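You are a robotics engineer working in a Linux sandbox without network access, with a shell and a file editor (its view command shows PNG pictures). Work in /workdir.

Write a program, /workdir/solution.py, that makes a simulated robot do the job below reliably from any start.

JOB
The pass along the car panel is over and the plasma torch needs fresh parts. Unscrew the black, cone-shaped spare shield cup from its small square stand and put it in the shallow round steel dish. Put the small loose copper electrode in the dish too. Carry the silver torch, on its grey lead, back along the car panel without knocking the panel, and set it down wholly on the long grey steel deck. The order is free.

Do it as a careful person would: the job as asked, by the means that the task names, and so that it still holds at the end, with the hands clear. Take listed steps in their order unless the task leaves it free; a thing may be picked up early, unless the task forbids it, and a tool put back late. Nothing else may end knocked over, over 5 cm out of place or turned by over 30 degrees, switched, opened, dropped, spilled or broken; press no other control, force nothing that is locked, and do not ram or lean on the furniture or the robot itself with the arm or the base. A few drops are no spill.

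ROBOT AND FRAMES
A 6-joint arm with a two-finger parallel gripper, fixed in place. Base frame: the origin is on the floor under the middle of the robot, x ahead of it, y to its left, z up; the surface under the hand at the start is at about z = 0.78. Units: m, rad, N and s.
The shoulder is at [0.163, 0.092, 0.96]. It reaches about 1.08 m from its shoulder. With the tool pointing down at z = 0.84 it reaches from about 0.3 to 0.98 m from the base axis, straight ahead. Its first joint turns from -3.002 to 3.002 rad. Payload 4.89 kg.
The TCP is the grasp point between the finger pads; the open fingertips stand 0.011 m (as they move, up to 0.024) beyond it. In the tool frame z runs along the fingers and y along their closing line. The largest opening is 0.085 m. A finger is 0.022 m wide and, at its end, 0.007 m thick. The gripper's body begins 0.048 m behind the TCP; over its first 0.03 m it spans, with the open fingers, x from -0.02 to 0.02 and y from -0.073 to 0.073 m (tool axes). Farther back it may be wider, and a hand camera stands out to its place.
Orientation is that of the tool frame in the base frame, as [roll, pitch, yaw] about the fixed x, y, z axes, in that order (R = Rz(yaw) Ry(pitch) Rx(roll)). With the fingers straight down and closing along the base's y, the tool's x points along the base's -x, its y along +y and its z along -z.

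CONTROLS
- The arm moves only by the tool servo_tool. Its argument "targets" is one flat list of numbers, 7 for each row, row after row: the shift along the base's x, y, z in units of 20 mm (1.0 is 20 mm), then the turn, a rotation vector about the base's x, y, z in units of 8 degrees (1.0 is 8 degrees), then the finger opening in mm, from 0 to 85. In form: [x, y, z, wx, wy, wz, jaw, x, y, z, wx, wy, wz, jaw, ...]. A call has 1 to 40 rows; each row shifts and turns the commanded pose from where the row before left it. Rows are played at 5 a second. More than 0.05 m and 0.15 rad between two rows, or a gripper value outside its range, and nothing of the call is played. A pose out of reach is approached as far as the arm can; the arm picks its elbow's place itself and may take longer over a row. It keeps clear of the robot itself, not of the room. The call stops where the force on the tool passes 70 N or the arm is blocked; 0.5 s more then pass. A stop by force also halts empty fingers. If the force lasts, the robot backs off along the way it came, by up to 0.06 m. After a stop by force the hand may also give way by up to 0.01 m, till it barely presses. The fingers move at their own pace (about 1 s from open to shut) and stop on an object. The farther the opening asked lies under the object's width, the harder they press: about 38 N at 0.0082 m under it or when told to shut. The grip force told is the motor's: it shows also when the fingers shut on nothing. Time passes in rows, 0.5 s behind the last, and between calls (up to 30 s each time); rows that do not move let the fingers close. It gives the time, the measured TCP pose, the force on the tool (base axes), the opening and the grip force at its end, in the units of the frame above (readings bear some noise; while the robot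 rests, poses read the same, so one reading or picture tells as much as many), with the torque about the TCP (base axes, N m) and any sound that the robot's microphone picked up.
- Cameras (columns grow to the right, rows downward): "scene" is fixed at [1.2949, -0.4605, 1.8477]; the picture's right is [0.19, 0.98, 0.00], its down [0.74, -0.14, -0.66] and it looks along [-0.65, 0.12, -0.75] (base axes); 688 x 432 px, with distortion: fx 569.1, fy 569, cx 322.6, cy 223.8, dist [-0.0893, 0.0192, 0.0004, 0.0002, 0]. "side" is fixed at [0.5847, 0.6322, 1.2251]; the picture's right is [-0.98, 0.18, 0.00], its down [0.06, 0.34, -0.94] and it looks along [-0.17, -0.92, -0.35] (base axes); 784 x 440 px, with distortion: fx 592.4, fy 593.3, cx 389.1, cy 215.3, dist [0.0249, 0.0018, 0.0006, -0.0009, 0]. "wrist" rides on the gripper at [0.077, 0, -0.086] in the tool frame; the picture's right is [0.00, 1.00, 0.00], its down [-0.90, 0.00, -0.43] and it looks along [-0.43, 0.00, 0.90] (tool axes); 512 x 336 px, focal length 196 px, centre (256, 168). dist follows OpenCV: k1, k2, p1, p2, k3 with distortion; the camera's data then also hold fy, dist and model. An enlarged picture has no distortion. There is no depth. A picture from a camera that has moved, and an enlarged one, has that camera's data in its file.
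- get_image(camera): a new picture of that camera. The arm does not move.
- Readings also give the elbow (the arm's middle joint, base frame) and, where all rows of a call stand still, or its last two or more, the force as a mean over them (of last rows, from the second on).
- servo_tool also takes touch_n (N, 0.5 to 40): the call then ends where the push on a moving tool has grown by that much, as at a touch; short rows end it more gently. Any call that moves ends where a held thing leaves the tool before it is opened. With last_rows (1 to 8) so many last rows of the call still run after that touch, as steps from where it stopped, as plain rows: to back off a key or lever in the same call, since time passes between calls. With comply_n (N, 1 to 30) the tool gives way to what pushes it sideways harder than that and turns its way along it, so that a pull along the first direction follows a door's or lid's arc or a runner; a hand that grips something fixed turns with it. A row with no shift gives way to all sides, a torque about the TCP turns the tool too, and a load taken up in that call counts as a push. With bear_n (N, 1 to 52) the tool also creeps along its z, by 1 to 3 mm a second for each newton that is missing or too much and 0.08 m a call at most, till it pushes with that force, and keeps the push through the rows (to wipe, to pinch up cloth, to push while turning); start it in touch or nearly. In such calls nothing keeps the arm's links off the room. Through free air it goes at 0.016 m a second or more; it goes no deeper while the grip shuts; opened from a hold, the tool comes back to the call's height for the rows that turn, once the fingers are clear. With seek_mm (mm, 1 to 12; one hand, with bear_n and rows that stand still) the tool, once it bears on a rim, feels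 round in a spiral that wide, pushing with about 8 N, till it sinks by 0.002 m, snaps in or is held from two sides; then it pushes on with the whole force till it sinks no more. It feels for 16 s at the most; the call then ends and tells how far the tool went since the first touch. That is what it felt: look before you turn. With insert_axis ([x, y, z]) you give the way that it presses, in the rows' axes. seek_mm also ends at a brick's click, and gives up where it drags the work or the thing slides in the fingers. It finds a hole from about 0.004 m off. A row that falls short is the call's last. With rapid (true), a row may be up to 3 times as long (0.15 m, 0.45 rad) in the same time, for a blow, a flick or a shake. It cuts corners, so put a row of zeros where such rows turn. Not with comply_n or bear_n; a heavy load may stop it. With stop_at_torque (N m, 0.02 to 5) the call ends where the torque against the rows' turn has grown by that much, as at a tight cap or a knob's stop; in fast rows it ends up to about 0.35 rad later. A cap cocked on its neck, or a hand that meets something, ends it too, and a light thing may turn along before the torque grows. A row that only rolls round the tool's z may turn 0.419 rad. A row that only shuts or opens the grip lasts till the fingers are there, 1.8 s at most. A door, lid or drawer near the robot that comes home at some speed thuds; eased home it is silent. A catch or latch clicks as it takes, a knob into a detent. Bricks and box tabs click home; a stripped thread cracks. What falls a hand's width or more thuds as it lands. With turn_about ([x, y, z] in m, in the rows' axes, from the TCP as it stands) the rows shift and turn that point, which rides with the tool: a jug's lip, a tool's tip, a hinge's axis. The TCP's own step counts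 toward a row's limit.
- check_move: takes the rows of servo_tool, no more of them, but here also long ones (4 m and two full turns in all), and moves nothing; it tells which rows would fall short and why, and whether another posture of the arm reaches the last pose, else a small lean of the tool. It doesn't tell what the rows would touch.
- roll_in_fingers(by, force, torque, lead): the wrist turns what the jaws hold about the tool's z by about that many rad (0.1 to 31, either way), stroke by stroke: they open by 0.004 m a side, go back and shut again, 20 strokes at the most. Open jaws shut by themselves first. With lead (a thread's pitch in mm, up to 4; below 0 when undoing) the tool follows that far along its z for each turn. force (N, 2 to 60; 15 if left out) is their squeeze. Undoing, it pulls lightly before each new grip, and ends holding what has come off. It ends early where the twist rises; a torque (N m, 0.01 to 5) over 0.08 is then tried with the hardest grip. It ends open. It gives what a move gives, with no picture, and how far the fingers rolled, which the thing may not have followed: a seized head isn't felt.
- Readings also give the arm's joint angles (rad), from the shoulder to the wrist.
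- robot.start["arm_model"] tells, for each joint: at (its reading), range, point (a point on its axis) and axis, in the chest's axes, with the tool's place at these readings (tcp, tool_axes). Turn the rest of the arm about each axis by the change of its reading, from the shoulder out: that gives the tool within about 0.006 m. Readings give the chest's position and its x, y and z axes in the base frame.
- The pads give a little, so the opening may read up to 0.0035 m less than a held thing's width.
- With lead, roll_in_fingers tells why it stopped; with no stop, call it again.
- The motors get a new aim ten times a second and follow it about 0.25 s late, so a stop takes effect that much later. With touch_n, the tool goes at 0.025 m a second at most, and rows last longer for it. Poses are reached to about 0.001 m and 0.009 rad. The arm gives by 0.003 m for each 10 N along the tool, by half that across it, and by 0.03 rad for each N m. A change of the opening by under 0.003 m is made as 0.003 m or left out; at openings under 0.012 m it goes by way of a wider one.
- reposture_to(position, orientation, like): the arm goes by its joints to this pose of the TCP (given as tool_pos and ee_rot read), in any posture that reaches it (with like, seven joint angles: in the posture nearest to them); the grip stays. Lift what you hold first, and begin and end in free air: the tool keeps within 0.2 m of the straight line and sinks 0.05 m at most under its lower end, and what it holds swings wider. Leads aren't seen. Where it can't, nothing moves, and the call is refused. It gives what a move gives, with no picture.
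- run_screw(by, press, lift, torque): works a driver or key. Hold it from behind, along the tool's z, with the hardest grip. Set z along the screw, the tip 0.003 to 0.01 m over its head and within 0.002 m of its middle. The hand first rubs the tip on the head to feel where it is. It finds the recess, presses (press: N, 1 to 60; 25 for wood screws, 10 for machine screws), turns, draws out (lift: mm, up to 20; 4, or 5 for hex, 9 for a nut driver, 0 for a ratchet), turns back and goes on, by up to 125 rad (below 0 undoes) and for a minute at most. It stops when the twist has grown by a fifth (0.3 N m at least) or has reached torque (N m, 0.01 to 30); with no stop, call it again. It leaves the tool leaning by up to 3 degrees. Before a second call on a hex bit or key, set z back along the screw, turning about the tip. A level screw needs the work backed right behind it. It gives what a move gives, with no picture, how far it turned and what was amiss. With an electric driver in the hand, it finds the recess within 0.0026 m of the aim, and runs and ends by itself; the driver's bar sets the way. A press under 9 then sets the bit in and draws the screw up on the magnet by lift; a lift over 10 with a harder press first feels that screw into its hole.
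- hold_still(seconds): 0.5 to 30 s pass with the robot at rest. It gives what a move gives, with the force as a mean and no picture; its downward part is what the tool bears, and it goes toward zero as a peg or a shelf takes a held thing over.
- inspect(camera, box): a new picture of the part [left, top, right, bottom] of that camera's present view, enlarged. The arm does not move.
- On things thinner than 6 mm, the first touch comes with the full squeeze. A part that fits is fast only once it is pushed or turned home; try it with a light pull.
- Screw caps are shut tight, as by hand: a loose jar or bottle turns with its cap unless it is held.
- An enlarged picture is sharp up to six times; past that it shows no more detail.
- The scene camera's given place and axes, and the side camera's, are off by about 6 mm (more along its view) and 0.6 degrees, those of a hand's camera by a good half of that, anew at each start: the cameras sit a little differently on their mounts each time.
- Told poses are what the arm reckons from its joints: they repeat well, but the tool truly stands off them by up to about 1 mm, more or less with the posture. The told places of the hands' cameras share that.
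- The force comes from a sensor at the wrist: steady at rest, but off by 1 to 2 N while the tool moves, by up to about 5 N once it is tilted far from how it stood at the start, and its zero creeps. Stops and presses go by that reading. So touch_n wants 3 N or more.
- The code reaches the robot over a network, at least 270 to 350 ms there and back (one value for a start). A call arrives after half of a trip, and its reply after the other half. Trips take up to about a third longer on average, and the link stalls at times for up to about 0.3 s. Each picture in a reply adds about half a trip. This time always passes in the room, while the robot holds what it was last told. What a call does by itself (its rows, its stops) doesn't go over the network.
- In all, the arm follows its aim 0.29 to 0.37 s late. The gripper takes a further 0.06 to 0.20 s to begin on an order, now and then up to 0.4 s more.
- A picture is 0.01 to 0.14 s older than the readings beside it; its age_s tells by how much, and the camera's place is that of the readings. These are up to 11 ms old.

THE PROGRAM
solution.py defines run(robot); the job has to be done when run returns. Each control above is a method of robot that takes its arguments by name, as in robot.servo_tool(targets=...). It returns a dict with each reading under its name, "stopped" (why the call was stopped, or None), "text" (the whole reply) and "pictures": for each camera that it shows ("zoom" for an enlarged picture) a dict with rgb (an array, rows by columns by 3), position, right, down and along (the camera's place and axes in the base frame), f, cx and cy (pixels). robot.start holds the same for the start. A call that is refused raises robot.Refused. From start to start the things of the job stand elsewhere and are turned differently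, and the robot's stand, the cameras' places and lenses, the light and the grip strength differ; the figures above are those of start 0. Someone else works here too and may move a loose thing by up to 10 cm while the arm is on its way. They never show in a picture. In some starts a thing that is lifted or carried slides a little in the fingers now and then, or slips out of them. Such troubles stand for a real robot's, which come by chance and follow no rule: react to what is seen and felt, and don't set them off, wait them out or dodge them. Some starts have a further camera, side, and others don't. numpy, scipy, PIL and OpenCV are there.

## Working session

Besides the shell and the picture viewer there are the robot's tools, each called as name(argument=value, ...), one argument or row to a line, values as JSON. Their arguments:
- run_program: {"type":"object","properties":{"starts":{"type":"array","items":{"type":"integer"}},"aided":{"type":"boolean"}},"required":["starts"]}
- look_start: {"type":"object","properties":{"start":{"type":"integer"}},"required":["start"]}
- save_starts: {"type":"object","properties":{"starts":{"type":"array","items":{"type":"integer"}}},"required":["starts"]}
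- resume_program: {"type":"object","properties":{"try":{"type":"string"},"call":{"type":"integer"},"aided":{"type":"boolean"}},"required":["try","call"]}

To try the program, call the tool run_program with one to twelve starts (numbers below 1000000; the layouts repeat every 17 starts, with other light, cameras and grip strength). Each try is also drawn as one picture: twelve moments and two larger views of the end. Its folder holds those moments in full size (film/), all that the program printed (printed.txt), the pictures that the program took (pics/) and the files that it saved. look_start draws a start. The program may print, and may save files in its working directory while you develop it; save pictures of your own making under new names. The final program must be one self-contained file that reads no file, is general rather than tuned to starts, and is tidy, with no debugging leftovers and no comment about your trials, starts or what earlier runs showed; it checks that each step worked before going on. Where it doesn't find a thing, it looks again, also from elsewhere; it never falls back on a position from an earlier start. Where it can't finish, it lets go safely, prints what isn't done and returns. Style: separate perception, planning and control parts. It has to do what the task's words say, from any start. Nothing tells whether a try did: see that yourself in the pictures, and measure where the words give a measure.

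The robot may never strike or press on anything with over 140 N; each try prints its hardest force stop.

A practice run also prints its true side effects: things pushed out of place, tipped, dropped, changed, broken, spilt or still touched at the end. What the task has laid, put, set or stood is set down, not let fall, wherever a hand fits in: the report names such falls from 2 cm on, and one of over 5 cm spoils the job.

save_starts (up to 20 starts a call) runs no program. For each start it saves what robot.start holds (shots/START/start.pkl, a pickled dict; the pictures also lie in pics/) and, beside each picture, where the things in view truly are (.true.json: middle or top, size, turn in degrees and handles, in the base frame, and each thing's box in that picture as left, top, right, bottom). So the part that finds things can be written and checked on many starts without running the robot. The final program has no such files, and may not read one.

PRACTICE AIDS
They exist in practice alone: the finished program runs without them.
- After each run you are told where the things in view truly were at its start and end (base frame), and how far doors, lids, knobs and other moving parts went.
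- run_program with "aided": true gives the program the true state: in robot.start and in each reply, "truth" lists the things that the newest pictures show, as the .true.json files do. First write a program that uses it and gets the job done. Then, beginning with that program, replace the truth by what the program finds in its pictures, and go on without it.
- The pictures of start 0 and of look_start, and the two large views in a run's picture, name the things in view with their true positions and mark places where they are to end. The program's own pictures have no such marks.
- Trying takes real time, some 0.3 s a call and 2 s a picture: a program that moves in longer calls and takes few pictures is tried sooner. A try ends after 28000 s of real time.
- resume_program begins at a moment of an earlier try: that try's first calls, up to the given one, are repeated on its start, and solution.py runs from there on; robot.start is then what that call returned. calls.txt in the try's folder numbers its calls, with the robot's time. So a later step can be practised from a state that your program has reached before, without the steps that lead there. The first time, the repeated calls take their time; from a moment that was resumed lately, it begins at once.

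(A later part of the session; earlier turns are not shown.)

```bash
cd /workdir && cat src/d_outline.py src/e_parts.py
```

```text
# ---------------------------------------------------------------------------------------------
# Perception: things known by their level outlines (dish, stand, torch)
# ---------------------------------------------------------------------------------------------
COPPER, STEP, EDGE = 0, 1, 2


@dataclass
class Outline:
    """Points at the height z in a thing's own frame, with normals, as complex numbers.

    `kind` is what shows there: an EDGE, a STEP to brighter along the normal, or COPPER.
    """
    points: np.ndarray
    normals: np.ndarray
    z: float
    kind: int

    @classmethod
    def circle(cls, radius, z):
        normals = np.exp(1j * np.arange(0, 2 * np.pi, 0.002 / radius))
        return cls(radius * normals, normals, z, EDGE)

    @classmethod
    def mirrored(cls, lines, z, kind):
        """Lines through corners (x, y), brighter on their right, and their mirror images about the x axis."""
        pairs = [(complex(*a), complex(*b)) for corners in lines for a, b in zip(corners, corners[1:])]
        points = [np.linspace(a, b, max(2, int(abs(b - a) / 0.002))) for a, b in pairs]
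        normals = np.concatenate([np.full(len(p), -1j * (b - a) / abs(b - a)) for p, (a, b) in zip(points, pairs)])
        points = np.concatenate(points)
        return cls(np.append(points, points.conj()), np.append(normals, normals.conj()), z, kind)

    def evidence(self, view, grid):
        slope, known = view.slopes(grid, self.z)
        if self.kind == COPPER:
            return known * cv2.dilate(view.plan(view.copper, grid, self.z)[0], np.ones((3, 3))) + 0j, known
        return (slope / np.hypot(np.abs(slope), 0.04)) ** self.kind, known

    def kernels(self, step, turn):
        """The outline drawn in cells: the evidence it expects, and its bare weight."""
        cells = self.points * np.exp(1j * turn) / step
        half = int(np.abs(cells).max()) + 2
        x, y = cells.real + half, cells.imag + half
        expected, bare = np.zeros((2 * half + 1,) * 2, complex), np.zeros((2 * half + 1,) * 2)
        for column, row in itertools.product((x.astype(int), x.astype(int) + 1), (y.astype(int), y.astype(int) + 1)):
            share = (1 - np.abs(x - column)) * (1 - np.abs(y - row)) / len(cells)
            np.add.at(expected, (row, column), share * (self.normals * np.exp(1j * turn)) ** self.kind)
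            np.add.at(bare, (row, column), share)
        return expected, bare


@dataclass
class Sighting:
    centre: np.ndarray
    angle: float
    score: float


def correlate(image, kernel):
    return cv2.filter2D(image.astype(np.float32), -1, kernel.astype(np.float32), borderType=cv2.BORDER_CONSTANT)


def outline_scores(views, outline, grid, angles):
    """For each angle and cell: how well the views bear the outline out, up to 1."""
    evidence, seen = (sum(maps) for maps in zip(*(outline.evidence(view, grid) for view in views)))
    scores = []
    for angle in angles:
        expected, bare = outline.kernels(grid.step, angle - grid.angle)
        agreement = correlate(evidence.real, expected.real) + correlate(evidence.imag, expected.imag)
        scores.append(agreement / np.maximum(correlate(seen, bare), 0.3 + 0.4 * len(views)))
    return np.array(scores)


def match(views, outlines, near, reach, angles=(0.0,), step=0.003, allowed=None):
    """The best place and angle for the outlines within `reach` of `near`."""
    size = max(np.abs(outline.points).max() for outline in outlines)
    grid = Grid(near, reach + size + 3 * step, step)
    inside = np.hypot(*np.meshgrid(grid.xs, grid.ys)) <= reach
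    if allowed:
        inside &= allowed(grid.points(DECK_Z))
    scores = sum(outline_scores(views, outline, grid, angles) for outline in outlines) / len(outlines)
    scores = np.where(inside, scores, -1)
    index, row, column = np.unravel_index(scores.argmax(), scores.shape)
    return Sighting(grid.point(column, row), float(angles[index]), float(scores.max()))


def box_corners(rear, front, width):
    return [(rear, 0), (rear, width / 2), (front, width / 2), (front, 0)]


def handle_outlines(z):
    """The bright tops of the torch's grip block and of its post."""
    rear, front = -BLOCK_LENGTH / 2, BLOCK_LENGTH / 2
    block = box_corners(rear, front, BLOCK_WIDTH)[:3] + [(front, POST_WIDTH / 2)]
    post = box_corners(front, front + POST_LENGTH, POST_WIDTH)[1:]
    return [Outline.mirrored([block], z, STEP), Outline.mirrored([post], z, STEP)]


DISH_OUTLINES = [Outline.circle(DISH_RIM_R, DISH_RIM_Z), Outline.circle(DISH_FLOOR_R, DISH_FLOOR_Z)]
STAND_OUTLINES = [Outline.mirrored([box_corners(-STAND_SIDE / 2, STAND_SIDE / 2, STAND_SIDE)], STAND_TOP_Z, EDGE)]
BARREL_OUTLINES = [
    Outline.mirrored([[(SILVER_REAR, BARREL_R), (SILVER_FRONT, BARREL_R)]], BARREL_Z, STEP),
    Outline.mirrored([[(SILVER_REAR, 0), (SILVER_REAR, 0.017)], [(SILVER_FRONT, 0.017), (SILVER_FRONT, 0)]],
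                     BARREL_Z + 0.015, STEP),
    Outline.mirrored([[(TORCH_NOSE - 0.007, 0.002), (TORCH_NOSE, 0.002)]], BARREL_Z, COPPER)]


def find_dish(views, deck, near, reach):
    rough = match(views, DISH_OUTLINES, near, reach, allowed=lambda points: deck.margin(points) > 0)
    if rough.score < 0.38:
        return None
    return match(views, DISH_OUTLINES, rough.centre, 0.005, step=0.0015)


def find_stand(views, near, reach):
    rough = match(views, STAND_OUTLINES, near, reach, np.radians(np.arange(0, 90, 6)))
    if rough.score < 0.45:
        return None
    return match(views, STAND_OUTLINES, rough.centre, 0.005, rough.angle + np.radians(np.arange(-4, 5, 2)), 0.0015)


def find_torch(views, near, reach):
    """The upright torch: the middle of its grip block, and the way its nose points."""
    outlines = handle_outlines(BLOCK_TOP_Z) + BARREL_OUTLINES
    rough = match(views, outlines, near, reach, np.radians(np.arange(0, 360, 4)), 0.004)
    if rough.score < 0.45:
        return None
    return match(views, outlines, rough.centre, 0.008, rough.angle + np.radians(np.arange(-4, 4.1, 1)), 0.002)


def find_block(view, near, angle, heights):
    """The top of the torch's grip block close to `near`, at that one of the heights at which it fits best."""
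    fits = []
    for z in heights:
        fit = match([view], handle_outlines(z), near, 0.018, angle + np.radians([-4, 0, 4]), 0.001)
        fits.append(Sighting(at_height(fit.centre, z), fit.angle, fit.score))
    return max((fit for fit in fits if fit.score > 0.55), key=lambda fit: fit.score, default=None)


# ---------------------------------------------------------------------------------------------
# Perception: the cup and the electrode
# ---------------------------------------------------------------------------------------------
@dataclass
class Cup:
    mouth: np.ndarray
    axis: np.ndarray
    score: float = 0.0

    BODY = ((0.0, CUP_R), (CUP_SKIRT, CUP_R), (CUP_NECK, CUP_NECK_R))
    TIP = ((CUP_NECK, CUP_NECK_R), (CUP_HEIGHT, CUP_TIP_R))

    @classmethod
    def lying(cls, centre, angle, floor):
        """On its cone's side, with the tip toward `angle`."""
        slant = np.arctan2(CUP_R - CUP_NECK_R, CUP_NECK - CUP_SKIRT)
        axis = np.cos(slant) * direction(angle) - np.sin(slant) * UP
        return cls(at_height(centre, floor + CUP_R * np.cos(slant)) - CUP_SKIRT * axis, axis)

    @property
    def upright(self):
        return self.axis[2] > 0.9

    @property
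    def centre(self):
        return self.mouth + 0.4 * CUP_HEIGHT * self.axis

    def silhouette(self, view, profile):
        """The convex outline, in pixels, of rings of the cup given by height and radius."""
        first = np.cross(self.axis, [1.0, 0.0, 0.0] if self.upright else UP)
        first /= np.linalg.norm(first)
        turns = np.linspace(0, 2 * np.pi, 40, endpoint=False)[:, None]
        ring = np.cos(turns) * first + np.sin(turns) * np.cross(self.axis, first)
        points = np.concatenate([self.mouth + height * self.axis + radius * ring for height, radius in profile])
        return cv2.convexHull(view.project(points)[0].astype(np.float32))[:, 0]


def edge_contrast(view, image, polygon, blur):
    """At the visible points all round a convex polygon: the image just outside less the image just inside."""
    closed = np.vstack([polygon, polygon[:1]])
    run = np.concatenate([[0], np.cumsum(np.linalg.norm(np.diff(closed, axis=0), axis=1))])
    marks = np.linspace(0, run[-1], 60, endpoint=False)
    points = np.stack([np.interp(marks, run, closed[:, i]) for i in (0, 1)], 1)
    tangents = np.roll(points, -1, 0) - np.roll(points, 1, 0)
    normals = tangents[:, ::-1] * [1, -1] / (np.linalg.norm(tangents, axis=1, keepdims=True) + 1e-9)
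    values = sample(image, points + np.array([0.33, 0.67, 1.0, -0.33, -0.67, -1.0])[:, None, None] * blur * normals)
    return (values[:3].mean(0) - values[3:].mean(0))[view.shows(points)]


def cup_score(views, cup, blur):
    """Up to 1: a dark cone against lighter ground, and a copper tip."""
    body, tip = [], []
    for view in views:
        if view.project(cup.centre)[1]:
            pixels = max(2.0, blur / view.pixel_size(cup.centre))
            body.extend(np.tanh(edge_contrast(view, view.light, cup.silhouette(view, Cup.BODY), pixels) / 0.5))
            tip.extend(-edge_contrast(view, view.copper, cup.silhouette(view, Cup.TIP), pixels))
    return (0.65 * np.sum(body) + 0.35 * np.sum(tip)) / max(len(body), 20 + 25 * len(views))


def settle_cup(views, cup, floor, blur):
    """The cup, moved (and turned, if it lies) to where it fits the views best."""
    def moved(x):
        if cup.upright:
            place = cup.mouth + [x[0] * blur, x[1] * blur, 0]
            return Cup(at_height(place, cup.mouth[2]), UP)
        place = cup.mouth + CUP_SKIRT * cup.axis + [x[0] * blur, x[1] * blur, 0]
        return Cup.lying(place, bearing(cup.axis) + 30 * x[2] * blur, floor(cup.centre))

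    size = 2 if cup.upright else 3
    fit = minimize(lambda x: -cup_score(views, moved(x), blur), np.zeros(size), method="Nelder-Mead",
                   options={"initial_simplex": np.vstack([np.zeros(size), np.eye(size)]), "xatol": 0.03, "fatol": 1})
    best = moved(fit.x)
    best.score = -fit.fun
    return best


def dark_spots(views, deck, near, reach):
    """Up to five places over the deck that all views find dark."""
    grid = Grid(near, reach + 0.03, 0.004)
    total, count = np.zeros(grid.shape, np.float32), np.zeros(grid.shape, np.float32)
    for view in views:
        grey, seen = view.plan(view.grey, grid, DECK_Z + 0.03)
        ground = seen & (deck.margin(grid.points(DECK_Z)) > 0)
        if ground.any():
            total += seen * np.clip(1 - grey / np.percentile(grey[ground], 65), 0, 1)
            count += seen
    dark = cv2.GaussianBlur(total / np.maximum(count, 1), (0, 0), 2.0)
    dark[(deck.margin(grid.points(DECK_Z)) < 0.01) | (np.hypot(*np.meshgrid(grid.xs, grid.ys)) > reach)] = 0
    peaks = np.argwhere((dark == cv2.dilate(dark, np.ones((9, 9), np.uint8))) & (dark > 0.3))
    return [grid.point(column, row) for row, column in sorted(peaks, key=lambda p: -dark[tuple(p)])[:5]]


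def find_cup(views, deck, near, reach, floor):
    """The cup, standing or lying on the height that `floor` gives for its place, or None."""
    guesses = []
    for spot in dark_spots(views, deck, near, reach):
        guesses.append(Cup(at_height(spot, floor(spot)), UP))
        lying = [Cup.lying(spot, angle, floor(spot)) for angle in np.radians(np.arange(0, 360, 20))]
        guesses.append(max(lying, key=lambda cup: cup_score(views, cup, 0.008)))
    cups = [settle_cup(views, settle_cup(views, cup, floor, 0.008), floor, 0.002) for cup in guesses]
    return max((cup for cup in cups if cup.score > (0.3 if cup.upright else 0.38)),
               key=lambda cup: cup.score + 0.08 * cup.upright, default=None)


def copper_pieces(view, floor, cup):
    """Copper patches of about the electrode's size, other than the cup's tip."""
    mask = (view.copper > 0.35).astype(np.uint8)
    if cup is not None and view.project(cup.centre)[1]:
        wider = [(height + 0.004 * np.sign(height - 0.07), radius + 0.007) for height, radius in Cup.TIP]
        cv2.fillConvexPoly(mask, np.round(cup.silhouette(view, wider)).astype(np.int32), 0)
    bridge = int(np.clip(0.005 * view.focal[0] / (view.position[2] - DECK_Z), 2, 30)) | 1
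    mask = cv2.morphologyEx(mask, cv2.MORPH_CLOSE, np.ones((bridge, bridge), np.uint8))
    pieces = []
    for contour in cv2.findContours(mask, cv2.RETR_EXTERNAL, cv2.CHAIN_APPROX_SIMPLE)[0]:
        corners = (contour + np.array([[0.5, 0.5], [0.5, -0.5], [-0.5, 0.5], [-0.5, -0.5]])).reshape(-1, 2)
        hull = cv2.convexHull(corners.astype(np.float32))[:, 0]
        if cv2.contourArea(hull) < 5 or not view.shows(hull.mean(0)):
            continue
        z = floor(view.on_level(hull.mean(0), DECK_Z + 2 * ELECTRODE_R)[0]) + ELECTRODE_R
        shape = cv2.moments((view.on_level(hull, z)[:, :2] * 1000).astype(np.float32))
        size = shape["m00"] / (2e6 * ELECTRODE_R * ELECTRODE_LENGTH)
        if 0.15 < size < 2.5:
            centre = np.array([shape["m10"] / shape["m00"] / 1000, shape["m01"] / shape["m00"] / 1000, z])
            angle = np.arctan2(2 * shape["mu11"], shape["mu20"] - shape["mu02"]) / 2
            pieces.append(Sighting(centre, float(angle), min(size, 1 / size)))
    return pieces


def find_electrode(views, deck, near, reach, floor, cup):
    """The copper piece on the deck or in the dish that the views agree on, as the nearest view shows it."""
    pieces = [(view, piece) for view in views for piece in copper_pieces(view, floor, cup)
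              if deck.margin(piece.centre) > -0.01 and level_distance(piece.centre, near) < reach]
    best = None
    for _, piece in pieces:
        alike = {view: other for view, other in pieces if level_distance(piece.centre, other.centre) < 0.02}
        witnesses = sum(bool(view.project(piece.centre)[1]) for view in views)
        score = sum(other.score for other in alike.values()) / max(witnesses, (len(views) + 1) / 2)
        if best is None or score > best.score:
            nearest = alike[min(alike, key=lambda view: view.pixel_size(piece.centre) / alike[view].score)]
            best = Sighting(nearest.centre, nearest.angle, score)
    return best
```

```bash
cd /workdir && cat src/f_scene.py src/g_plan.py src/h_arm.py
```

```text
# ---------------------------------------------------------------------------------------------
# Perception: what is known of the things
# ---------------------------------------------------------------------------------------------
class Scene:
    """The latest sighting of each thing. The see_ methods update one and tell whether it was seen."""

    def __init__(self, deck):
        self.deck = deck
        self.dish = self.stand = self.cup = self.electrode = self.torch = None
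        self.cup_screwed_on = True
        self.clutter = np.zeros((0, 4))

    def floor(self, point):
        """The height on which a thing rests at this place."""
        if self.dish and level_distance(point, self.dish.centre) < DISH_RIM_R:
            return DISH_FLOOR_Z
        if self.stand and level_distance(point, self.stand.centre) < STAND_SIDE / 2:
            return STAND_TOP_Z
        return DECK_Z

    def _area(self, thing, reach):
        if thing is None or reach is None:
            return self.deck.point(self.deck.length / 2, 0), self.deck.length / 2 + 0.05
        return thing.centre, reach

    def _keep(self, name, sighting):
        if sighting is not None:
            setattr(self, name, sighting)
        return sighting is not None

    def see_dish(self, views, reach=None):
        dish = find_dish(views, self.deck, *self._area(self.dish, reach))
        if dish and self.in_dish(self.electrode):
            self.electrode.centre += dish.centre - self.dish.centre
        return self._keep("dish", dish)

    def see_stand(self, views, reach):
        return self._keep("stand", find_stand(views, self.stand.centre, reach))

    def see_cup(self, views, reach=None):
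        floor = (lambda point: STAND_TOP_Z) if self.cup_screwed_on else self.floor
        seen = self._keep("cup", find_cup(views, self.deck, *self._area(self.cup, reach), floor))
        if seen and self.cup_screwed_on:
            self.stand = find_stand(views, self.cup.centre, 0.012) or Sighting(self.cup.centre, self.deck.angle, 0.0)
        return seen

    def see_electrode(self, views, reach=None):
        near, reach = self._area(self.electrode, reach)
        return self._keep("electrode", find_electrode(views, self.deck, near, reach, self.floor, self.cup))

    def see_torch(self, views, near, reach):
        return self._keep("torch", find_torch(views, near, reach))

    def see_clutter(self, views):
        things = ((self.dish, DISH_RIM_R + 0.018), (self.stand, STAND_SIDE), (self.electrode, ELECTRODE_LENGTH))
        self.clutter = find_clutter(views, self.deck, [(*thing.centre[:2], r) for thing, r in things if thing])

    def in_dish(self, thing):
        return bool(thing and self.dish) and level_distance(thing.centre, self.dish.centre) < DISH_FLOOR_R - 0.003

    def torch_points(self):
        """Points along the torch's barrel, from its rear to its nose."""
        return self.torch.centre + np.linspace(TORCH_REAR, TORCH_NOSE, 12)[:, None] * direction(self.torch.angle)

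    def torch_on_deck(self):
        half_widths = np.linspace(TORCH_R, 0.01, 12)
        return bool(self.torch) and bool(np.all(self.deck.margin(self.torch_points()) > half_widths))

    def obstacles(self, *without):
        """Discs (x, y, radius, top) over the things, apart from the named ones."""
        def known(name):
            return None if name in without else getattr(self, name)

        discs = []
        if known("dish"):
            rim = [self.dish.centre + (DISH_RIM_R - 0.003) * direction(a) for a in np.radians(np.arange(0, 360, 6))]
            discs += [(*point[:2], 0.005, DISH_RIM_Z + 0.002) for point in rim]
        if known("stand"):
            discs += [(*self.stand.centre[:2], 0.047, STAND_TOP_Z), (*self.stand.centre[:2], CUP_R, STAND_PEG_Z)]
        if known("cup"):
            for height, radius in ((CUP_SKIRT, CUP_R), (0.042, 0.02), (CUP_HEIGHT, 0.012)):
                point = self.cup.mouth + height * self.cup.axis
                discs.append((*point[:2], radius, point[2] + (0 if self.cup.upright else radius)))
        if known("electrode"):
            discs.append((*self.electrode.centre[:2], ELECTRODE_LENGTH / 2, self.electrode.centre[2] + ELECTRODE_R))
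        if known("torch"):
            discs += [(*point[:2], TORCH_R, BARREL_Z + TORCH_R) for point in self.torch_points()]
            discs.append((*(self.torch.centre + 0.015 * direction(self.torch.angle))[:2], 0.042, BLOCK_TOP_Z))
        return np.vstack([self.clutter, np.reshape(discs, (-1, 4))])


# ---------------------------------------------------------------------------------------------
# Planning. The hand points down; its heading is the way from the fingers to the camera.
# ---------------------------------------------------------------------------------------------
HOVER_Z, SURVEY_Z = DECK_Z + 0.14, DECK_Z + 0.36
FINGERTIP = 0.024
ELECTRODE_JAW, CUP_JAW, TORCH_JAW, OPEN_JAW = 0.04, 0.072, 0.07, 0.085
ELECTRODE_HANG, CUP_HANG = FINGERTIP + 0.0015, 0.0305
TORCH_GRIP_Z, TORCH_LOW, TORCH_HIGH = BLOCK_TOP_Z - 0.02, 0.018, 0.056


@dataclass
class Pose:
    position: np.ndarray
    heading: float


def clearance(pose, jaw, obstacles):
    """The least level distance from the hand to an obstacle that reaches up to it."""
    # Fingers, their links, the body and the camera: from and to along the heading, half width, underside.
    parts = ((-0.011, 0.011, jaw / 2 + 0.01, -FINGERTIP), (-0.02, 0.02, jaw / 2 + 0.03, 0.015),
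             (-0.04, 0.04, 0.073, PALM), (0.0, 0.11, 0.045, 0.06))
    offsets = obstacles[:, :2] - pose.position[:2]
    x, y = offsets @ direction(pose.heading)[:2], offsets @ direction(pose.heading + np.pi / 2)[:2]
    least = 1.0
    for rear, front, half, underside in parts:
        gaps = np.hypot(x - np.clip(x, rear, front), y - np.clip(y, -half, half)) - obstacles[:, 2]
        least = gaps[obstacles[:, 3] > pose.position[2] + underside - 0.003].min(initial=least)
    return float(least)


def gaps_to_line(start, end, obstacles):
    line, offsets = (end - start)[:2], obstacles[:, :2] - start[:2]
    nearest = np.clip(offsets @ line / (line @ line + 1e-12), 0, 1)[:, None] * line
    return np.linalg.norm(offsets - nearest, axis=1) - obstacles[:, 2]


def travel_height(start, end, hang, obstacles):
    """The lowest TCP height at which the hand, however turned, and what hangs under it pass over everything."""
    gaps = gaps_to_line(start, end, obstacles)
    undersides = np.select([gaps < 0.05, gaps < 0.085, gaps < 0.13], [-hang, 0.015, 0.06], 1.0)
    return float(np.max(obstacles[:, 3] - undersides, initial=DISH_RIM_Z + hang)) + 0.013


def best_pose(choices, jaw, obstacles, reachable):
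    """Of (pose, cost) pairs, the cheapest that the wrist reaches and that leaves room round the hand."""
    def total(choice):
        pose, cost = choice
        return cost - 400 * min(clearance(pose, jaw, obstacles), 0.012) - 0.2 * reachable(pose)

    return min((choice for choice in choices if reachable(choice[0]) > 0), key=total)[0]


def plan_electrode_grasp(scene, reachable):
    piece = scene.electrode
    position = at_height(piece.centre, scene.floor(piece.centre) + ELECTRODE_HANG)
    choices = [(Pose(position, piece.angle + half + skew), 3 * abs(skew))
               for half in (0, np.pi) for skew in np.radians(np.arange(-40, 41, 10))]
    return best_pose(choices, ELECTRODE_JAW, scene.obstacles("electrode"), reachable)


def plan_cup_grasp(scene, reachable):
    """A grasp across the skirt of the loose cup, standing or lying."""
    cup = scene.cup
    if cup.upright:
        position, headings = cup.mouth + CUP_HANG * UP, np.radians(np.arange(0, 360, 15))
    else:
        position = at_height(cup.mouth + 0.8 * CUP_SKIRT * cup.axis, scene.floor(cup.centre) + FINGERTIP + 0.002)
        headings = bearing(cup.axis) + np.array([0, np.pi])
    choices = [(Pose(position, heading), 0.0) for heading in headings]
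    return best_pose(choices, CUP_JAW, scene.obstacles("cup", "stand"), reachable)


def plan_drop(scene, name, hang, jaw, ahead, heading, reachable):
    """Where the TCP sets the named thing down in the dish, whose middle lies `ahead` of the TCP.

    The electrode goes to one side and the cup a little to the other, with the fingers beside both.
    """
    other = scene.cup if name == "electrode" else scene.electrode
    offset = 0.036 if name == "electrode" else 0.017 * scene.in_dish(other)
    choices = []
    for angle in heading + np.radians(np.arange(0, 360, 15)):
        for side in (-1, 1):
            middle = scene.dish.centre + side * offset * direction(angle)
            cost = abs(wrap(angle - heading)) / 3 + 0.3 * (side > 0)
            if scene.in_dish(other):
                cost -= 300 * level_distance(middle, other.centre)
            choices.append((Pose(at_height(middle - ahead * direction(angle), DISH_FLOOR_Z + hang), angle), cost))
    return best_pose(choices, jaw, scene.obstacles(name), reachable)


@dataclass
class TorchRoute:
    """The way from the pass line to the deck. Its points hold the torch's lift as their z."""
    forward: np.ndarray
    heading: float
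    points: list

    def ahead_of(self, point):
        """The points still to come from here, the first of them straight above."""
        progress = [p @ self.forward for p in self.points]
        lift = np.interp(point @ self.forward, progress, [p[2] for p in self.points])
        rest = [p for p, s in zip(self.points[:-1], progress) if s > point @ self.forward + 0.01]
        return [at_height(point, lift)] + rest + self.points[-1:]


def plan_torch_route(scene):
    """Low along the panel and a little off it till the nose is at the deck, then up and over to a free lane."""
    deck, torch = scene.deck, scene.torch
    forward = deck.across * np.sign((deck.end - torch.centre) @ deck.across)
    line = float((torch.centre - deck.end) @ deck.along)
    start = float((torch.centre - deck.end) @ forward)
    edge, rest = -DECK_WIDTH / 2, -(TORCH_REAR + TORCH_NOSE) / 2 + 0.015

    def point(along, ahead, lift=0.0):
        return at_height(deck.end + along * deck.along + ahead * forward, lift)

    def cost(lane):
        obstacles = scene.obstacles("torch")
        room = min(gaps_to_line(point(lane, rest), point(lane, rest + TORCH_NOSE), obstacles).min(initial=1.0),
                   gaps_to_line(point(lane - 0.02, edge), point(lane, rest), obstacles).min(initial=1.0))
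        return abs(lane - line - 0.09) - 20 * min(room, TORCH_R + 0.025)

    lane = min(line + np.arange(-0.05, 0.2, 0.01), key=cost)
    clear = line - 0.03
    return TorchRoute(forward, torch.angle, [
        point(clear, start + 0.05, TORCH_LOW),
        point(clear, (start + edge - TORCH_NOSE) / 2, TORCH_LOW),
        point(clear, edge - TORCH_NOSE - 0.02, TORCH_LOW),
        point(clear, edge - TORCH_NOSE + 0.01, TORCH_HIGH),
        point((clear + lane) / 2, edge - 0.05, TORCH_HIGH),
        point(lane, rest - 0.085, TORCH_HIGH),
        point(lane, rest, TORCH_HIGH)])


# ---------------------------------------------------------------------------------------------
# Control: the arm
# ---------------------------------------------------------------------------------------------
class Setback(Exception):
    """A step did not work; the text tells what was seen or felt."""


def tool_rotation(heading, lean):
    ahead = direction(heading)
    return Rotation.from_matrix(np.column_stack([ahead, np.cross(-UP, ahead), -UP])) * Rotation.from_rotvec([0, lean, 0])


class Arm:
    ROWS_PER_SECOND, SHIFT_UNIT, TURN_UNIT = 5, 0.02, np.radians(8)
    GIVE = 0.0004  # m along the tool for each N

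    def __init__(self, robot):
        self.robot, self.reading = robot, robot.start
        self.jaw = min(self.gap, OPEN_JAW)
        self.weightless = self.upward_force
        model = robot.start["arm_model"]
        self.pivot = np.array(robot.start["chest position"]) + model["point"][0]
        self.sideways = float((np.array(model["tcp"]) - model["point"][0]) @ model["axis"][1])
        self.wrist_range = model["range"][-1][1]
        picture, inverse = robot.start["pictures"]["wrist"], self.rotation.inv()
        self.camera = dict(picture, position=inverse.apply(picture["position"] - self.position),
                           **{axis: inverse.apply(picture[axis]) for axis in ("right", "down", "along")})

    @property
    def position(self):
        return np.array(self.reading["tool_pos"])

    @property
    def rotation(self):
        return Rotation.from_euler("xyz", self.reading["ee_rot"])

    @property
    def heading(self):
        return bearing(self.rotation.apply([1, 0, 0]))

    @property
    def gap(self):
        return self.reading["finger_gap"]

    @property
    def upward_force(self):
        return self.reading.get("mean force", self.reading["ft_force"])[2]

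    def inward(self, point):
        """The heading at which the last joint is in the middle of its range."""
        offset = point - self.pivot
        return bearing(offset) - np.arcsin(self.sideways / max(np.hypot(*offset[:2]), 0.2)) + np.pi

    def reachable(self, pose):
        """How much further the last joint could safely turn at this pose; negative beyond that."""
        return self.wrist_range - 0.15 - abs(wrap(pose.heading - self.inward(pose.position)))

    def play(self, steps, **options):
        """Play (shift, turn) rows with the present jaw; returns why they were stopped, if they were."""
        rows = [[*np.divide(shift, self.SHIFT_UNIT), *np.divide(turn, self.TURN_UNIT), 1000 * self.jaw]
                for shift, turn in steps]
        for first in range(0, len(rows), 40):
            self.reading = self.robot.servo_tool(targets=np.ravel(rows[first:first + 40]).tolist(), **options)
            if self.reading["stopped"]:
                break
        return self.reading["stopped"]

    def wait(self, rows=2, **options):
        return self.play([(np.zeros(3), np.zeros(3))] * rows, **options)

    def try_move(self, position, heading=None, lean=0.0, speed=0.2, **options):
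        """Go straight there, turning the way that the last joint allows; returns why it stopped short, if it did."""
        start, shift = self.position, position - self.position
        first = self.inward(start) + wrap(self.heading - self.inward(start))
        last = self.inward(position) + wrap((self.heading if heading is None else heading) - self.inward(position))
        leaning = np.arcsin(self.rotation.apply([1, 0, 0])[2])
        count = int(np.ceil(max(np.linalg.norm(shift) * self.ROWS_PER_SECOND / speed,
                                (abs(last - first) + abs(lean - leaning)) / 0.13, 1)))
        turns = [self.rotation] + [tool_rotation(first + (last - first) * share, leaning + (lean - leaning) * share)
                                   for share in np.arange(1, count + 1) / count]
        return self.play([(shift / count, (b * a.inv()).as_rotvec()) for a, b in zip(turns, turns[1:])], **options)

    def move(self, position, heading=None, lean=0.0, speed=0.2, **options):
        stopped = self.try_move(position, heading, lean, speed, **options)
        if stopped or np.linalg.norm(self.position - position) > 0.012:
            raise Setback(f"the hand stopped short: {stopped or 'out of reach'}")

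    def move_z(self, z, **options):
        self.move(at_height(self.position, z), **options)

    def lower_to_touch(self, z, force):
        """Go down slowly, to z at the lowest; tells whether something was touched."""
        stopped = self.try_move(at_height(self.position, z), speed=0.015, touch_n=force)
        return bool(stopped) and self.position[2] > z + 0.001

    def set_jaw(self, opening):
        self.jaw = opening
        self.wait(3)

    def twist(self, angle, press):
        """Turn anticlockwise about the fingers while bearing down, and take the load off again."""
        free = self.upward_force
        self.wait(8, bear_n=press)
        count = int(np.ceil(angle / np.radians(16)))
        stopped = self.play([(np.zeros(3), angle / count * UP)] * count, bear_n=press)
        self.ease_to(free)
        return stopped

    def ease_to(self, force):
        """Creep up or down until the upward force on the tool is about this."""
        for _ in range(5):
            excess = self.upward_force - force
            if abs(excess) < 1.5:
                break
            self.play([(excess * self.GIVE / 2 * UP, np.zeros(3))] * 2 + [(np.zeros(3), np.zeros(3))] * 2)

    def _hand(self):
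        if self.gap > 0.06:
            return "open"
        return "cup" if self.jaw == 0 and self.gap > 0.025 else "narrow"

    def look(self, masked=True):
        return View(self.robot.get_image(camera="wrist")["pictures"]["wrist"], self._hand() if masked else None)

    def look_closely(self, point, half):
        """An enlarged wrist picture that reaches `half` to each side of the point."""
        camera, local = self.camera, self.rotation.inv().apply(point - self.position) - self.camera["position"]
        depth = local @ camera["along"]
        middle = camera["f"] * np.array([local @ camera["right"], local @ camera["down"]]) / depth
        size = np.array(camera["rgb"].shape[1::-1])
        reach = np.clip(camera["f"] * half / depth, 30, size[1] / 2) * size / size[1]
        middle = np.clip(middle + [camera["cx"], camera["cy"]], reach, size - reach)
        box = [int(value) for value in (*(middle - reach), *(middle + reach))]
        return View(self.robot.inspect(camera="wrist", box=box)["pictures"]["zoom"], self._hand())
```

```bash
cd /workdir && cat src/i_job.py && cat dev/harness.py && cat dev/ds.py
```

```text
# ---------------------------------------------------------------------------------------------
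# Control: the job
# ---------------------------------------------------------------------------------------------
@dataclass
class Load:
    """A part in the fingers: how far it hangs under the TCP, the gap it was taken with, how far
    it slides for each metre that the gap shrinks, and how far its middle lies ahead of the TCP."""
    name: str
    hang: float
    gap: float
    taper: float = 0.0
    ahead: float = 0.0

    def hang_at(self, gap):
        """With room for a slide that the gap does not show."""
        shrink = self.gap - gap
        return self.hang + bool(self.taper) * (0.006 if shrink < 0.001 else 0.012 + self.taper * shrink)


class Job:
    ATTEMPTS = 5
    SWEEP_RADIUS = 0.56
    SWEEPS = (((-80, -60, -40, -15, 15), SURVEY_Z + 0.01), ((30, 0, -25, -50, -70, -90), SURVEY_Z + 0.08))
    # Turn (degrees), push that holds the loose stand by friction (N), and whether to try lifting afterwards.
    STROKES = ((288, 40, False), (292, 6, True), (96, 6, True), (48, 50, False), (288, 6, True), (256, 6, True))

    def __init__(self, robot):
        self.arm, self.refusal = Arm(robot), robot.Refused
        self.scene = self.route = None
        self.strokes = list(self.STROKES)

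    # ----- looking ---------------------------------------------------------------------------
    def sweep(self, azimuths, z):
        """Pictures of the work place from an arc about the robot."""
        self.arm.move_z(max(z, self.arm.position[2]))
        views = []
        for azimuth in np.radians(azimuths):
            self.arm.move(at_height(self.SWEEP_RADIUS * direction(azimuth), z), azimuth + np.pi, np.radians(-8))
            views.append(self.arm.look())
        return views

    def look_round(self):
        """Sweep until both the deck and the torch are seen."""
        views = []
        for sweep in self.SWEEPS:
            views += self.sweep(*sweep)
            if self.scene is None:
                deck = find_deck(views)
                self.scene = deck and Scene(deck)
            if self.scene and self.scene.see_torch(views, self.SWEEP_RADIUS * direction(np.radians(-35)), 0.65):
                break
        return views

    def scan_deck(self, closer=False):
        """Pictures along the deck; the closer ones are taken from both of its sides."""
        deck, views = self.scene.deck, []
        facing = self.inner_heading(deck.end, deck.angle + np.pi / 2)
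        if closer:
            stations = [(along, heading, SURVEY_Z - 0.1) for heading, order in ((facing, 1), (facing + np.pi, -1))
                        for along in (0.1, 0.28, 0.46, 0.64)[::order]]
        else:
            stations = [(along, facing, SURVEY_Z) for along in (0.43, 0.16)]
        for along, heading, z in stations:
            self.hover(Pose(deck.point(along, 0) + 0.035 * direction(heading), heading), z)
            views.append(self.arm.look())
        return views

    def search(self, name, see):
        """Look for a thing from here, then along the deck, then along it more closely."""
        self.arm.move_z(max(self.arm.position[2], HOVER_Z + 0.08))
        if not (see([self.arm.look()]) or see(self.scan_deck()) or see(self.scan_deck(closer=True))):
            raise Setback(f"the {name} is not seen on the deck")

    def survey(self):
        views = self.look_round()
        if self.scene is None:
            raise Setback("the deck is not seen")
        scene, above = self.scene, self.scan_deck()
        scene.deck = fit_deck_edges(views + above, scene.deck)
        for see in (scene.see_dish, scene.see_cup, scene.see_electrode):
            see(above) or see(views + above)
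        scene.see_clutter(views + above)

    def check_dish(self):
        """Look into the dish from two sides, or until both parts are seen in it."""
        scene, arm = self.scene, self.arm
        wanted = [name for name in ("electrode", "cup") if name != "cup" or not scene.cup_screwed_on]
        for turn in (0, np.pi / 2):
            heading = self.inner_heading(scene.dish.centre, arm.heading + turn) if turn else arm.heading
            self.hover(Pose(scene.dish.centre - 0.04 * direction(heading), heading), HOVER_Z + 0.04)
            if not scene.see_dish([arm.look()], 0.13):
                self.search("dish", scene.see_dish)
                continue
            views = [arm.look_closely(at_height(scene.dish.centre, DISH_RIM_Z), 0.1)]
            if "cup" in wanted and scene.see_cup(views):
                wanted.remove("cup")
            if "electrode" in wanted and scene.see_electrode(views):
                wanted.remove("electrode")
            if not wanted:
                return
        for name in wanted:
            if scene.in_dish(getattr(scene, name)):
                setattr(scene, name, None)

    # ----- moving ----------------------------------------------------------------------------
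    def inner_heading(self, point, heading):
        """This heading or its opposite, whichever the wrist reaches more easily there."""
        return self.arm.inward(point) + wrap(heading - self.arm.inward(point), np.pi)

    def hover(self, pose, z=HOVER_Z):
        """Go over everything to a place above the pose."""
        arm, obstacles = self.arm, self.scene.obstacles()
        height = max(z, travel_height(arm.position, pose.position, FINGERTIP, obstacles))
        if arm.position[2] < height - 0.003:
            arm.move_z(height)
        arm.move(at_height(pose.position, max(height, arm.position[2])), pose.heading)
        height = max(z, travel_height(pose.position, pose.position, FINGERTIP, obstacles))
        if arm.position[2] > height + 0.003:
            arm.move_z(height)

    def grip(self, name, least, most):
        self.arm.set_jaw(0)
        if not least < self.arm.gap < most:
            raise Setback(f"the fingers shut to {1000 * self.arm.gap:.0f} mm on the {name}")

    def release(self, z):
        """Open a little, so as to touch nothing beside, and draw up."""
        self.arm.set_jaw(min(self.arm.gap + 0.016, OPEN_JAW))
        self.arm.move_z(max(z, self.arm.position[2] + 0.03), speed=0.08)
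        self.arm.set_jaw(OPEN_JAW)

    def let_go(self):
        """After a setback: set down whatever is still held, and get the hand clear."""
        arm = self.arm
        try:
            if arm.jaw == 0 and arm.gap > 0.005 and arm.lower_to_touch(DECK_Z + FINGERTIP, 5):
                arm.ease_to(arm.weightless)
            self.release(max(HOVER_Z, arm.position[2] + 0.06))
        except (Setback, self.refusal) as setback:
            print(f"Could not draw back: {setback}")

    def carry(self, load, pose):
        """Carry a part to above the pose, as low as is safe, feeling on the way that it is still held."""
        arm = self.arm
        for _ in range(30):
            if arm.gap < 0.6 * load.gap:
                raise Setback(f"the {load.name} has slipped out of the fingers")
            z = travel_height(arm.position, pose.position, load.hang_at(arm.gap), self.scene.obstacles(load.name))
            distance, turn = level_distance(arm.position, pose.position), abs(wrap(pose.heading - arm.heading))
            if arm.position[2] < z - 0.003:
                arm.move_z(z, speed=0.04)
            elif turn > 0.03:
                arm.move(arm.position, pose.heading)
            elif distance > 0.003:
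                target = arm.position + (pose.position - arm.position) * min(1.0, 0.05 / distance)
                arm.move(at_height(target, max(z, arm.position[2] - 0.03)), speed=0.06)
            else:
                return
        raise Setback(f"the {load.name} did not arrive")

    def put_in_dish(self, load):
        scene, arm = self.scene, self.arm

        def plan():
            return plan_drop(scene, load.name, load.hang, load.gap + 0.016, load.ahead, arm.heading, arm.reachable)

        for _ in range(self.ATTEMPTS):
            heading, expected = plan().heading, scene.dish.centre
            self.carry(load, Pose(expected - 0.045 * direction(heading), heading))
            if not scene.see_dish([arm.look()], 0.13):
                self.search("dish", scene.see_dish)
            elif level_distance(expected, scene.dish.centre) < 0.015:
                break
        else:
            raise Setback("the dish does not stay in place")
        drop = plan()
        self.carry(load, drop)
        arm.lower_to_touch(drop.position[2] - 0.008, 4)
        if arm.position[2] > DISH_FLOOR_Z + load.hang_at(arm.gap) + 0.014:
            raise Setback(f"the {load.name} met something above the dish's floor")
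        self.release(HOVER_Z + 0.04)
        self.check_dish()

    # ----- the electrode ---------------------------------------------------------------------
    def reach_electrode(self):
        """Bring the open fingers round the electrode, looking on the way down that it still lies there."""
        scene, arm = self.scene, self.arm
        for _ in range(2 * self.ATTEMPTS):
            if scene.electrode is None:
                self.search("electrode", scene.see_electrode)
            if scene.in_dish(scene.electrode):
                return False
            self.hover(plan_electrode_grasp(scene, arm.reachable))
            for height, half, tolerance in ((0.025, 0.06, 0.015), (0.0, 0.035, 0.008)):
                if not scene.see_electrode([arm.look_closely(scene.electrode.centre, half)], 0.1):
                    scene.electrode = None
                    break
                grasp = plan_electrode_grasp(scene, arm.reachable)
                if level_distance(grasp.position, arm.position) > tolerance:
                    break
                if height:
                    arm.jaw = ELECTRODE_JAW
                    arm.move(at_height(grasp.position, arm.position[2]), grasp.heading)
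                    arm.move_z(grasp.position[2] + height, touch_n=6)
            else:
                arm.move(grasp.position, touch_n=5)
                return True
        raise Setback("the electrode does not stay in place")

    def move_electrode(self):
        if self.scene.dish is None:
            self.search("dish", self.scene.see_dish)
        if not self.reach_electrode():
            return self.check_dish()
        hang = self.arm.position[2] - self.scene.floor(self.scene.electrode.centre)
        self.scene.electrode = None
        self.grip("electrode", 0.007, 0.027)
        self.put_in_dish(Load("electrode", hang, self.arm.gap))

    # ----- the cup ---------------------------------------------------------------------------
    def locate_cup(self):
        """Look at the cup from opposite sides, so that the error of the camera's mount cancels."""
        scene, arm = self.scene, self.arm
        for _ in range(self.ATTEMPTS):
            if scene.cup is None:
                self.search("cup", scene.see_cup)
            middle, cups = scene.cup.centre, []
            for turn in np.radians([25, -155]):
                self.hover(Pose(middle, arm.inward(middle) + turn))
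                if scene.see_cup([arm.look_closely(middle, 0.075)], 0.06):
                    cups.append(scene.cup)
            if len(cups) < 2:
                scene.cup = None
            elif cups[0].upright == cups[1].upright and all(level_distance(c.centre, middle) < 0.018 for c in cups):
                axis = cups[0].axis + cups[1].axis
                scene.cup = Cup((cups[0].mouth + cups[1].mouth) / 2, axis / np.linalg.norm(axis))
                return
        raise Setback("the cup does not stay in place")

    def grip_cup(self, grasp):
        arm = self.arm
        arm.jaw = CUP_JAW
        arm.move(at_height(grasp.position, arm.position[2]), grasp.heading)
        arm.try_move(grasp.position, touch_n=6)
        arm.wait()
        arm.weightless = arm.upward_force
        seen = find_cup([arm.look(masked=False)], self.scene.deck, grasp.position, 0.04, lambda point: self.scene.cup.mouth[2])
        if arm.position[2] > grasp.position[2] + 0.004:
            raise Setback("the hand met something on its way down to the cup")
        self.grip("cup", 2 * CUP_R - 0.004, 2 * CUP_R + 0.004)
        return Load("cup", CUP_HANG, arm.gap, taper=(CUP_NECK - CUP_SKIRT) / (CUP_R - CUP_NECK_R) / 2)

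    def comes_off(self, load):
        """Lift the cup; if the stand comes with it, as weight and picture tell, set both down again."""
        scene, arm = self.scene, self.arm
        seat = arm.position
        self.strokes.insert(0, (0, 0, True))
        arm.move_z(seat[2] + 0.014, speed=0.02)
        arm.wait(3)
        if arm.gap < load.gap - 0.002:
            raise Setback("the cup slid in the fingers as it was lifted")
        weight = arm.weightless - arm.upward_force
        if weight < 4.2:
            self.carry(load, Pose(seat - 0.04 * direction(arm.heading), arm.heading))
            if scene.see_stand([arm.look()], 0.015) or weight < 2.2:
                return True
            self.carry(load, Pose(seat, arm.heading))
        self.strokes.pop(0)
        arm.lower_to_touch(seat[2], 5)
        return False

    def unscrew_cup(self):
        """Turn the cup stroke by stroke; ends with it held clear of the stand."""
        scene, arm = self.scene, self.arm
        seat = scene.cup.mouth + CUP_HANG * UP
        while self.strokes:
            load = self.grip_cup(Pose(seat, arm.inward(seat) - np.radians(155)))
            angle, press, try_lifting = self.strokes.pop(0)
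            stopped = angle and arm.twist(np.radians(angle), press)
            if stopped:
                raise Setback(f"the cup did not turn: {stopped}")
            if try_lifting and self.comes_off(load):
                scene.cup_screwed_on = False
                return load
            arm.set_jaw(CUP_JAW)
            arm.move_z(seat[2] + 0.012)
        raise Setback("the cup does not come off its stand")

    def move_cup(self):
        scene, arm = self.scene, self.arm
        if scene.dish is None:
            self.search("dish", scene.see_dish)
        self.locate_cup()
        if scene.in_dish(scene.cup):
            return self.check_dish()
        if scene.cup_screwed_on:
            load = self.unscrew_cup()
        else:
            load = self.grip_cup(plan_cup_grasp(scene, arm.reachable))
            if not scene.cup.upright:
                middle = scene.cup.mouth + CUP_HEIGHT / 2 * scene.cup.axis
                load = Load("cup", arm.position[2] - scene.floor(middle), arm.gap,
                            ahead=float((middle - arm.position) @ direction(arm.heading)))
        scene.cup = None
        self.put_in_dish(load)

    # ----- the torch -------------------------------------------------------------------------
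    def check_torch(self, near, angle):
        """Look at the torch from its side; it counts as unknown unless it is seen."""
        views = []
        for ahead in (0.07, 0.0):
            place = near + ahead * direction(angle)
            self.hover(Pose(place, self.inner_heading(place, angle + np.pi / 2)), SURVEY_Z - 0.02)
            views.append(self.arm.look())
        self.scene.torch = None
        return self.scene.see_torch(views, near, 0.15)

    def reach_torch(self):
        """Bring the open fingers round the grip block, looking from just above that it still stands there."""
        scene, arm = self.scene, self.arm
        for _ in range(self.ATTEMPTS):
            near, angle = (scene.torch.centre, scene.torch.angle) if scene.torch else (arm.position, arm.heading)
            if not self.check_torch(near, angle):
                self.look_round()
                if scene.torch is None:
                    raise Setback("the torch is not seen standing anywhere")
                continue
            torch = scene.torch
            if scene.torch_on_deck():
                return False
            arm.jaw = TORCH_JAW
            arm.move(at_height(torch.centre, BLOCK_TOP_Z + 0.08), torch.angle)
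            block = find_block(arm.look(masked=False), torch.centre, torch.angle, [BLOCK_TOP_Z])
            if block and level_distance(block.centre, torch.centre) < 0.014:
                arm.move(at_height((block.centre + torch.centre) / 2, BLOCK_TOP_Z + 0.035))
                arm.move_z(TORCH_GRIP_Z, touch_n=6)
                return True
        raise Setback("the torch does not stay in place")

    def block_height(self):
        """How far the grip block's top stands above the TCP, or None where it is not made out."""
        tcp = self.arm.position
        block = find_block(self.arm.look(masked=False), tcp, self.arm.heading, tcp[2] + np.arange(-0.02, 0.036, 0.002))
        return block and block.centre[2] - tcp[2]

    def grip_torch(self):
        self.arm.wait()
        self.arm.weightless = self.arm.upward_force
        self.grip("torch", BLOCK_WIDTH - 0.004, BLOCK_WIDTH + 0.005)
        return self.block_height()

    def set_torch_down(self):
        if not self.arm.lower_to_touch(TORCH_GRIP_Z - 0.01, 10):
            raise Setback("nothing bears the torch here")
        self.arm.ease_to(self.arm.weightless - 3)

    def move_torch(self):
        scene, arm = self.scene, self.arm
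        if self.route is None:
            self.note_changes()
        if not self.reach_torch():
            return
        self.route = self.route or plan_torch_route(scene)
        scene.torch = None
        seated, slid = self.grip_torch(), 0.0
        for index, point in enumerate(self.route.ahead_of(arm.position)):
            if slid > 0.014 and point[2] <= TORCH_LOW:
                self.set_torch_down()
                arm.set_jaw(arm.gap + 0.008)
                arm.move_z(TORCH_GRIP_Z, touch_n=6)
                seated, slid = self.grip_torch(), 0.0
                arm.move_z(TORCH_GRIP_Z + TORCH_LOW, speed=0.04)
            if index == 0:
                arm.move_z(TORCH_GRIP_Z + point[2], speed=0.04)
            else:
                arm.move(point + (TORCH_GRIP_Z + slid) * UP, self.route.heading, touch_n=25)
            if arm.gap < BLOCK_WIDTH - 0.006:
                raise Setback("the torch has slipped out of the fingers")
            height = self.block_height()
            if None not in (seated, height):
                slid = max(0.0, seated - height - 0.004)
        self.set_torch_down()
        arm.set_jaw(TORCH_JAW)
        self.release(BLOCK_TOP_Z + 0.1)
        self.check_torch(arm.position, arm.heading)

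    def note_changes(self):
        """See afresh what stands on the deck."""
        scene, views = self.scene, self.scan_deck()
        scene.see_dish(views)
        if scene.stand:
            scene.see_stand(views, 0.12)
        scene.see_clutter(views)

    # ----- the whole -------------------------------------------------------------------------
    def attempt(self, what, step):
        try:
            step()
        except (Setback, self.refusal) as setback:
            print(f"While trying to {what}: {setback}.")
            self.let_go()

    def run(self):
        goals = (("put the electrode in the dish", self.move_electrode, lambda s: s.in_dish(s.electrode)),
                 ("put the cup in the dish", self.move_cup, lambda s: s.in_dish(s.cup) and not s.cup_screwed_on),
                 ("set the torch on the deck", self.move_torch, lambda s: s.torch_on_deck()))
        self.attempt("survey the work place", self.survey)
        for _ in range(2 if self.scene else 0):
            for what, step, done in goals:
                for _ in range(self.ATTEMPTS):
                    if not done(self.scene):
                        self.attempt(what, step)
            if self.scene.dish:
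                self.attempt("look into the dish", self.check_dish)
            if all(done(self.scene) for _, _, done in goals):
                break
        self.attempt("draw back", lambda: self.arm.move_z(SURVEY_Z))
        left = [what for what, _, done in goals if not (self.scene and done(self.scene))]
        print("Not done: " + "; ".join(left) if left else "The cup and the electrode are in the dish; the torch is on the deck.")


def run(robot):
    Job(robot).run()


# ======== dev harness ========
import time as _time, pickle as _pickle, functools as _ft, traceback as _tb
_print=print
_T={}; _G={'n':0,'o':None,'t':0}
_U=np.array([1,-1,0])/2**.5; _V=np.array([1,1,0])/2**.5
def _log(*k):
    with open('log.txt','a') as f: _print(f"{_G['t']:6.1f}",*k,file=f)
def print(*k): _log('PRINT',*k); _print(f"{_G['t']:.0f}",*k)
def _uv(p):
    p=np.array(p,float)-(_G['o'] if _G['o'] is not None else 0); return f'({p@_U:.3f},{p@_V:.3f},{p[2]:.4f})'
_NAMES={'electrode':'spare electrode','dish':'steel parts dish','cup':'spare shield cup','stand':'left cup stand','torch':'plasma torch'}
class _Robot:
    def __init__(s,r):
        s._r=r; s.start=r.start; s.Refused=r.Refused; s._upd(r.start); s.last=r.start
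        if 'plasma torch' in _T: _G['o']=np.array(_T['plasma torch']['centre'])*[1,1,0]+[0.1057,0.6007,0]
    def _upd(s,r):
        for t in r.get('truth',[]): _T[t['name']]=t
    def __getattr__(s,name):
        def call(**kw):
            r=getattr(s._r,name)(**kw); s._upd(r)
            if 'tool_pos' in r:
                _G['t']=r['time']; s.last=r
                ex=[x for x in r['text'].split('\n') if x.split(':')[0] not in ('time','tool_pos','ee_rot','ft_force','ft_torque','finger_gap','grip_force','joint angles','elbow','chest position','chest axes','mean force',"joints allow a turn about the tool's z of")]
                h=np.degrees(bearing(Rotation.from_euler('xyz',r['ee_rot']).apply([1,0,0])))
                _log('   .',len(kw.get('targets',[]))//7,{k:v for k,v in kw.items() if k!='targets'} or '',_uv(r['tool_pos']),f'h{h:.0f}',r.get('mean force',r['ft_force']),'tz',r['ft_torque'][2],'gap',r['finger_gap'],r['grip_force'],[e[:70] for e in ex] or '')
            else:
                _G['n']+=1; _log('   pic',_G['n'],name)
                _pickle.dump(dict(pictures=r['pictures'],T=dict(_T),gap=s.last['finger_gap'],tool=(np.array(s.last['tool_pos']),Rotation.from_euler('xyz',s.last['ee_rot']).as_matrix())),open(f"{_G['n']:02d}_p.pkl",'wb'))
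            return r
        return call
def _desc(x,key=None):
    if isinstance(x,(Sighting,Cup)):
        c=x.centre; s=_uv(c)+(f' a{np.degrees(x.angle):.0f}' if isinstance(x,Sighting) else ' up' if x.upright else f' lying{np.degrees(bearing(x.axis)):.0f}')+f' s{x.score:.2f}'
        t=_T.get(_NAMES.get(key))
        if t:
            tc=np.array(t['centre'])-(.021*direction(np.radians(t['yaw']-90)) if key=='torch' else 0); s+=f" err{level_distance(tc,c)*1e3:.1f} [true {_uv(t['centre'])} y{t['yaw']} t{t['tilt']}]"
        return s
    if isinstance(x,Pose): return _uv(x.position)+f' h{np.degrees(x.heading):.0f}'
    if isinstance(x,TorchRoute): return ' '.join(_uv(p) for p in x.points)
    if isinstance(x,Deck): return _uv(x.end)+f' {np.degrees(x.angle):.1f} {x.length:.2f}'
    if isinstance(x,np.ndarray): return str(x.shape)
    return str(x)[:100]
def _wrap(f,key):
    @_ft.wraps(f)
    def g(*a,**k):
        t=_time.process_time(); r=f(*a,**k); _log(' ',f.__name__,_desc(r,key),f'{_time.process_time()-t:.1f}s'); return r
    return g
for _n,_k in dict(find_dish='dish',find_stand='stand',find_cup='cup',find_electrode='electrode',find_torch='torch',find_block='torch',fit_deck_edges=None,find_clutter=None,plan_electrode_grasp=None,plan_cup_grasp=None,plan_drop=None,plan_torch_route=None).items():
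    globals()[_n]=_wrap(globals()[_n],_k)
def _wrapm(f):
    def g(s,*a,**k):
        _log(f.__name__,*[x for x in a if isinstance(x,str)]); return f(s,*a,**k)
    return g
for _n in ('survey','search','check_dish','let_go','put_in_dish','move_electrode','locate_cup','grip_cup','comes_off','move_cup','move_torch','check_torch','grip_torch','set_torch_down'):
    if hasattr(Job,_n): setattr(Job,_n,_wrapm(getattr(Job,_n)))
_run=run
def run(robot):
    try: _run(_Robot(robot))
    except Exception: _log(_tb.format_exc()); _print(_tb.format_exc()[-900:])
import glob,pickle,sys,os,numpy as np,importlib.util,time
def build():
    src=''.join(open(f).read() for f in sorted(glob.glob('/workdir/src/[a-z]_*.py')))
    open('/workdir/dev/sol.py','w').write(src)
build(); sys.path.insert(0,'/workdir/dev')
import sol as S, cv2
from PIL import Image
RUNS=[d for d in sorted(glob.glob('/workdir/runs/01[12]_*')) if not d.endswith('011_start7')]
def load(d,pat,hand='open'):
    out=[]
    for f in sorted(glob.glob(f'{d}/[0-9][0-9]_{pat}.pkl')):
        r=pickle.load(open(f,'rb')); v=S.View(list(r['pictures'].values())[0],hand); v.T=r['T']; v.f=f; v.tool=r['tool']; out.append(v)
    return out
def C(v,n): return np.array(v.T[n]['centre'])
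E,D,K,ST,TN='spare electrode','steel parts dish','spare shield cup','left cup stand','plasma torch'
def tile(ims,cols,out='/workdir/dev/a.png'):
    h=max(i.shape[0] for i in ims); w=max(i.shape[1] for i in ims)
    W=np.zeros((h*((len(ims)+cols-1)//cols),w*cols,3),np.uint8)
    for j,i in enumerate(ims):
        i=np.clip(i,0,255).astype(np.uint8); i=np.dstack([i]*3) if i.ndim==2 else i
        W[(j//cols)*h:(j//cols)*h+i.shape[0],(j%cols)*w:(j%cols)*w+i.shape[1]]=i
    Image.fromarray(W).save(out)
U=S.direction(-np.pi/4); V=S.direction(np.pi/4)
def origin(d):
    return C(load(d,'sweep')[0],TN)*[1,1,0]+[0.3327-0.227,-0.0353+0.636,0]
def deck(d):
    return S.Deck(origin(d)-.008*U+.187*V,-np.pi/4,1.0)
```

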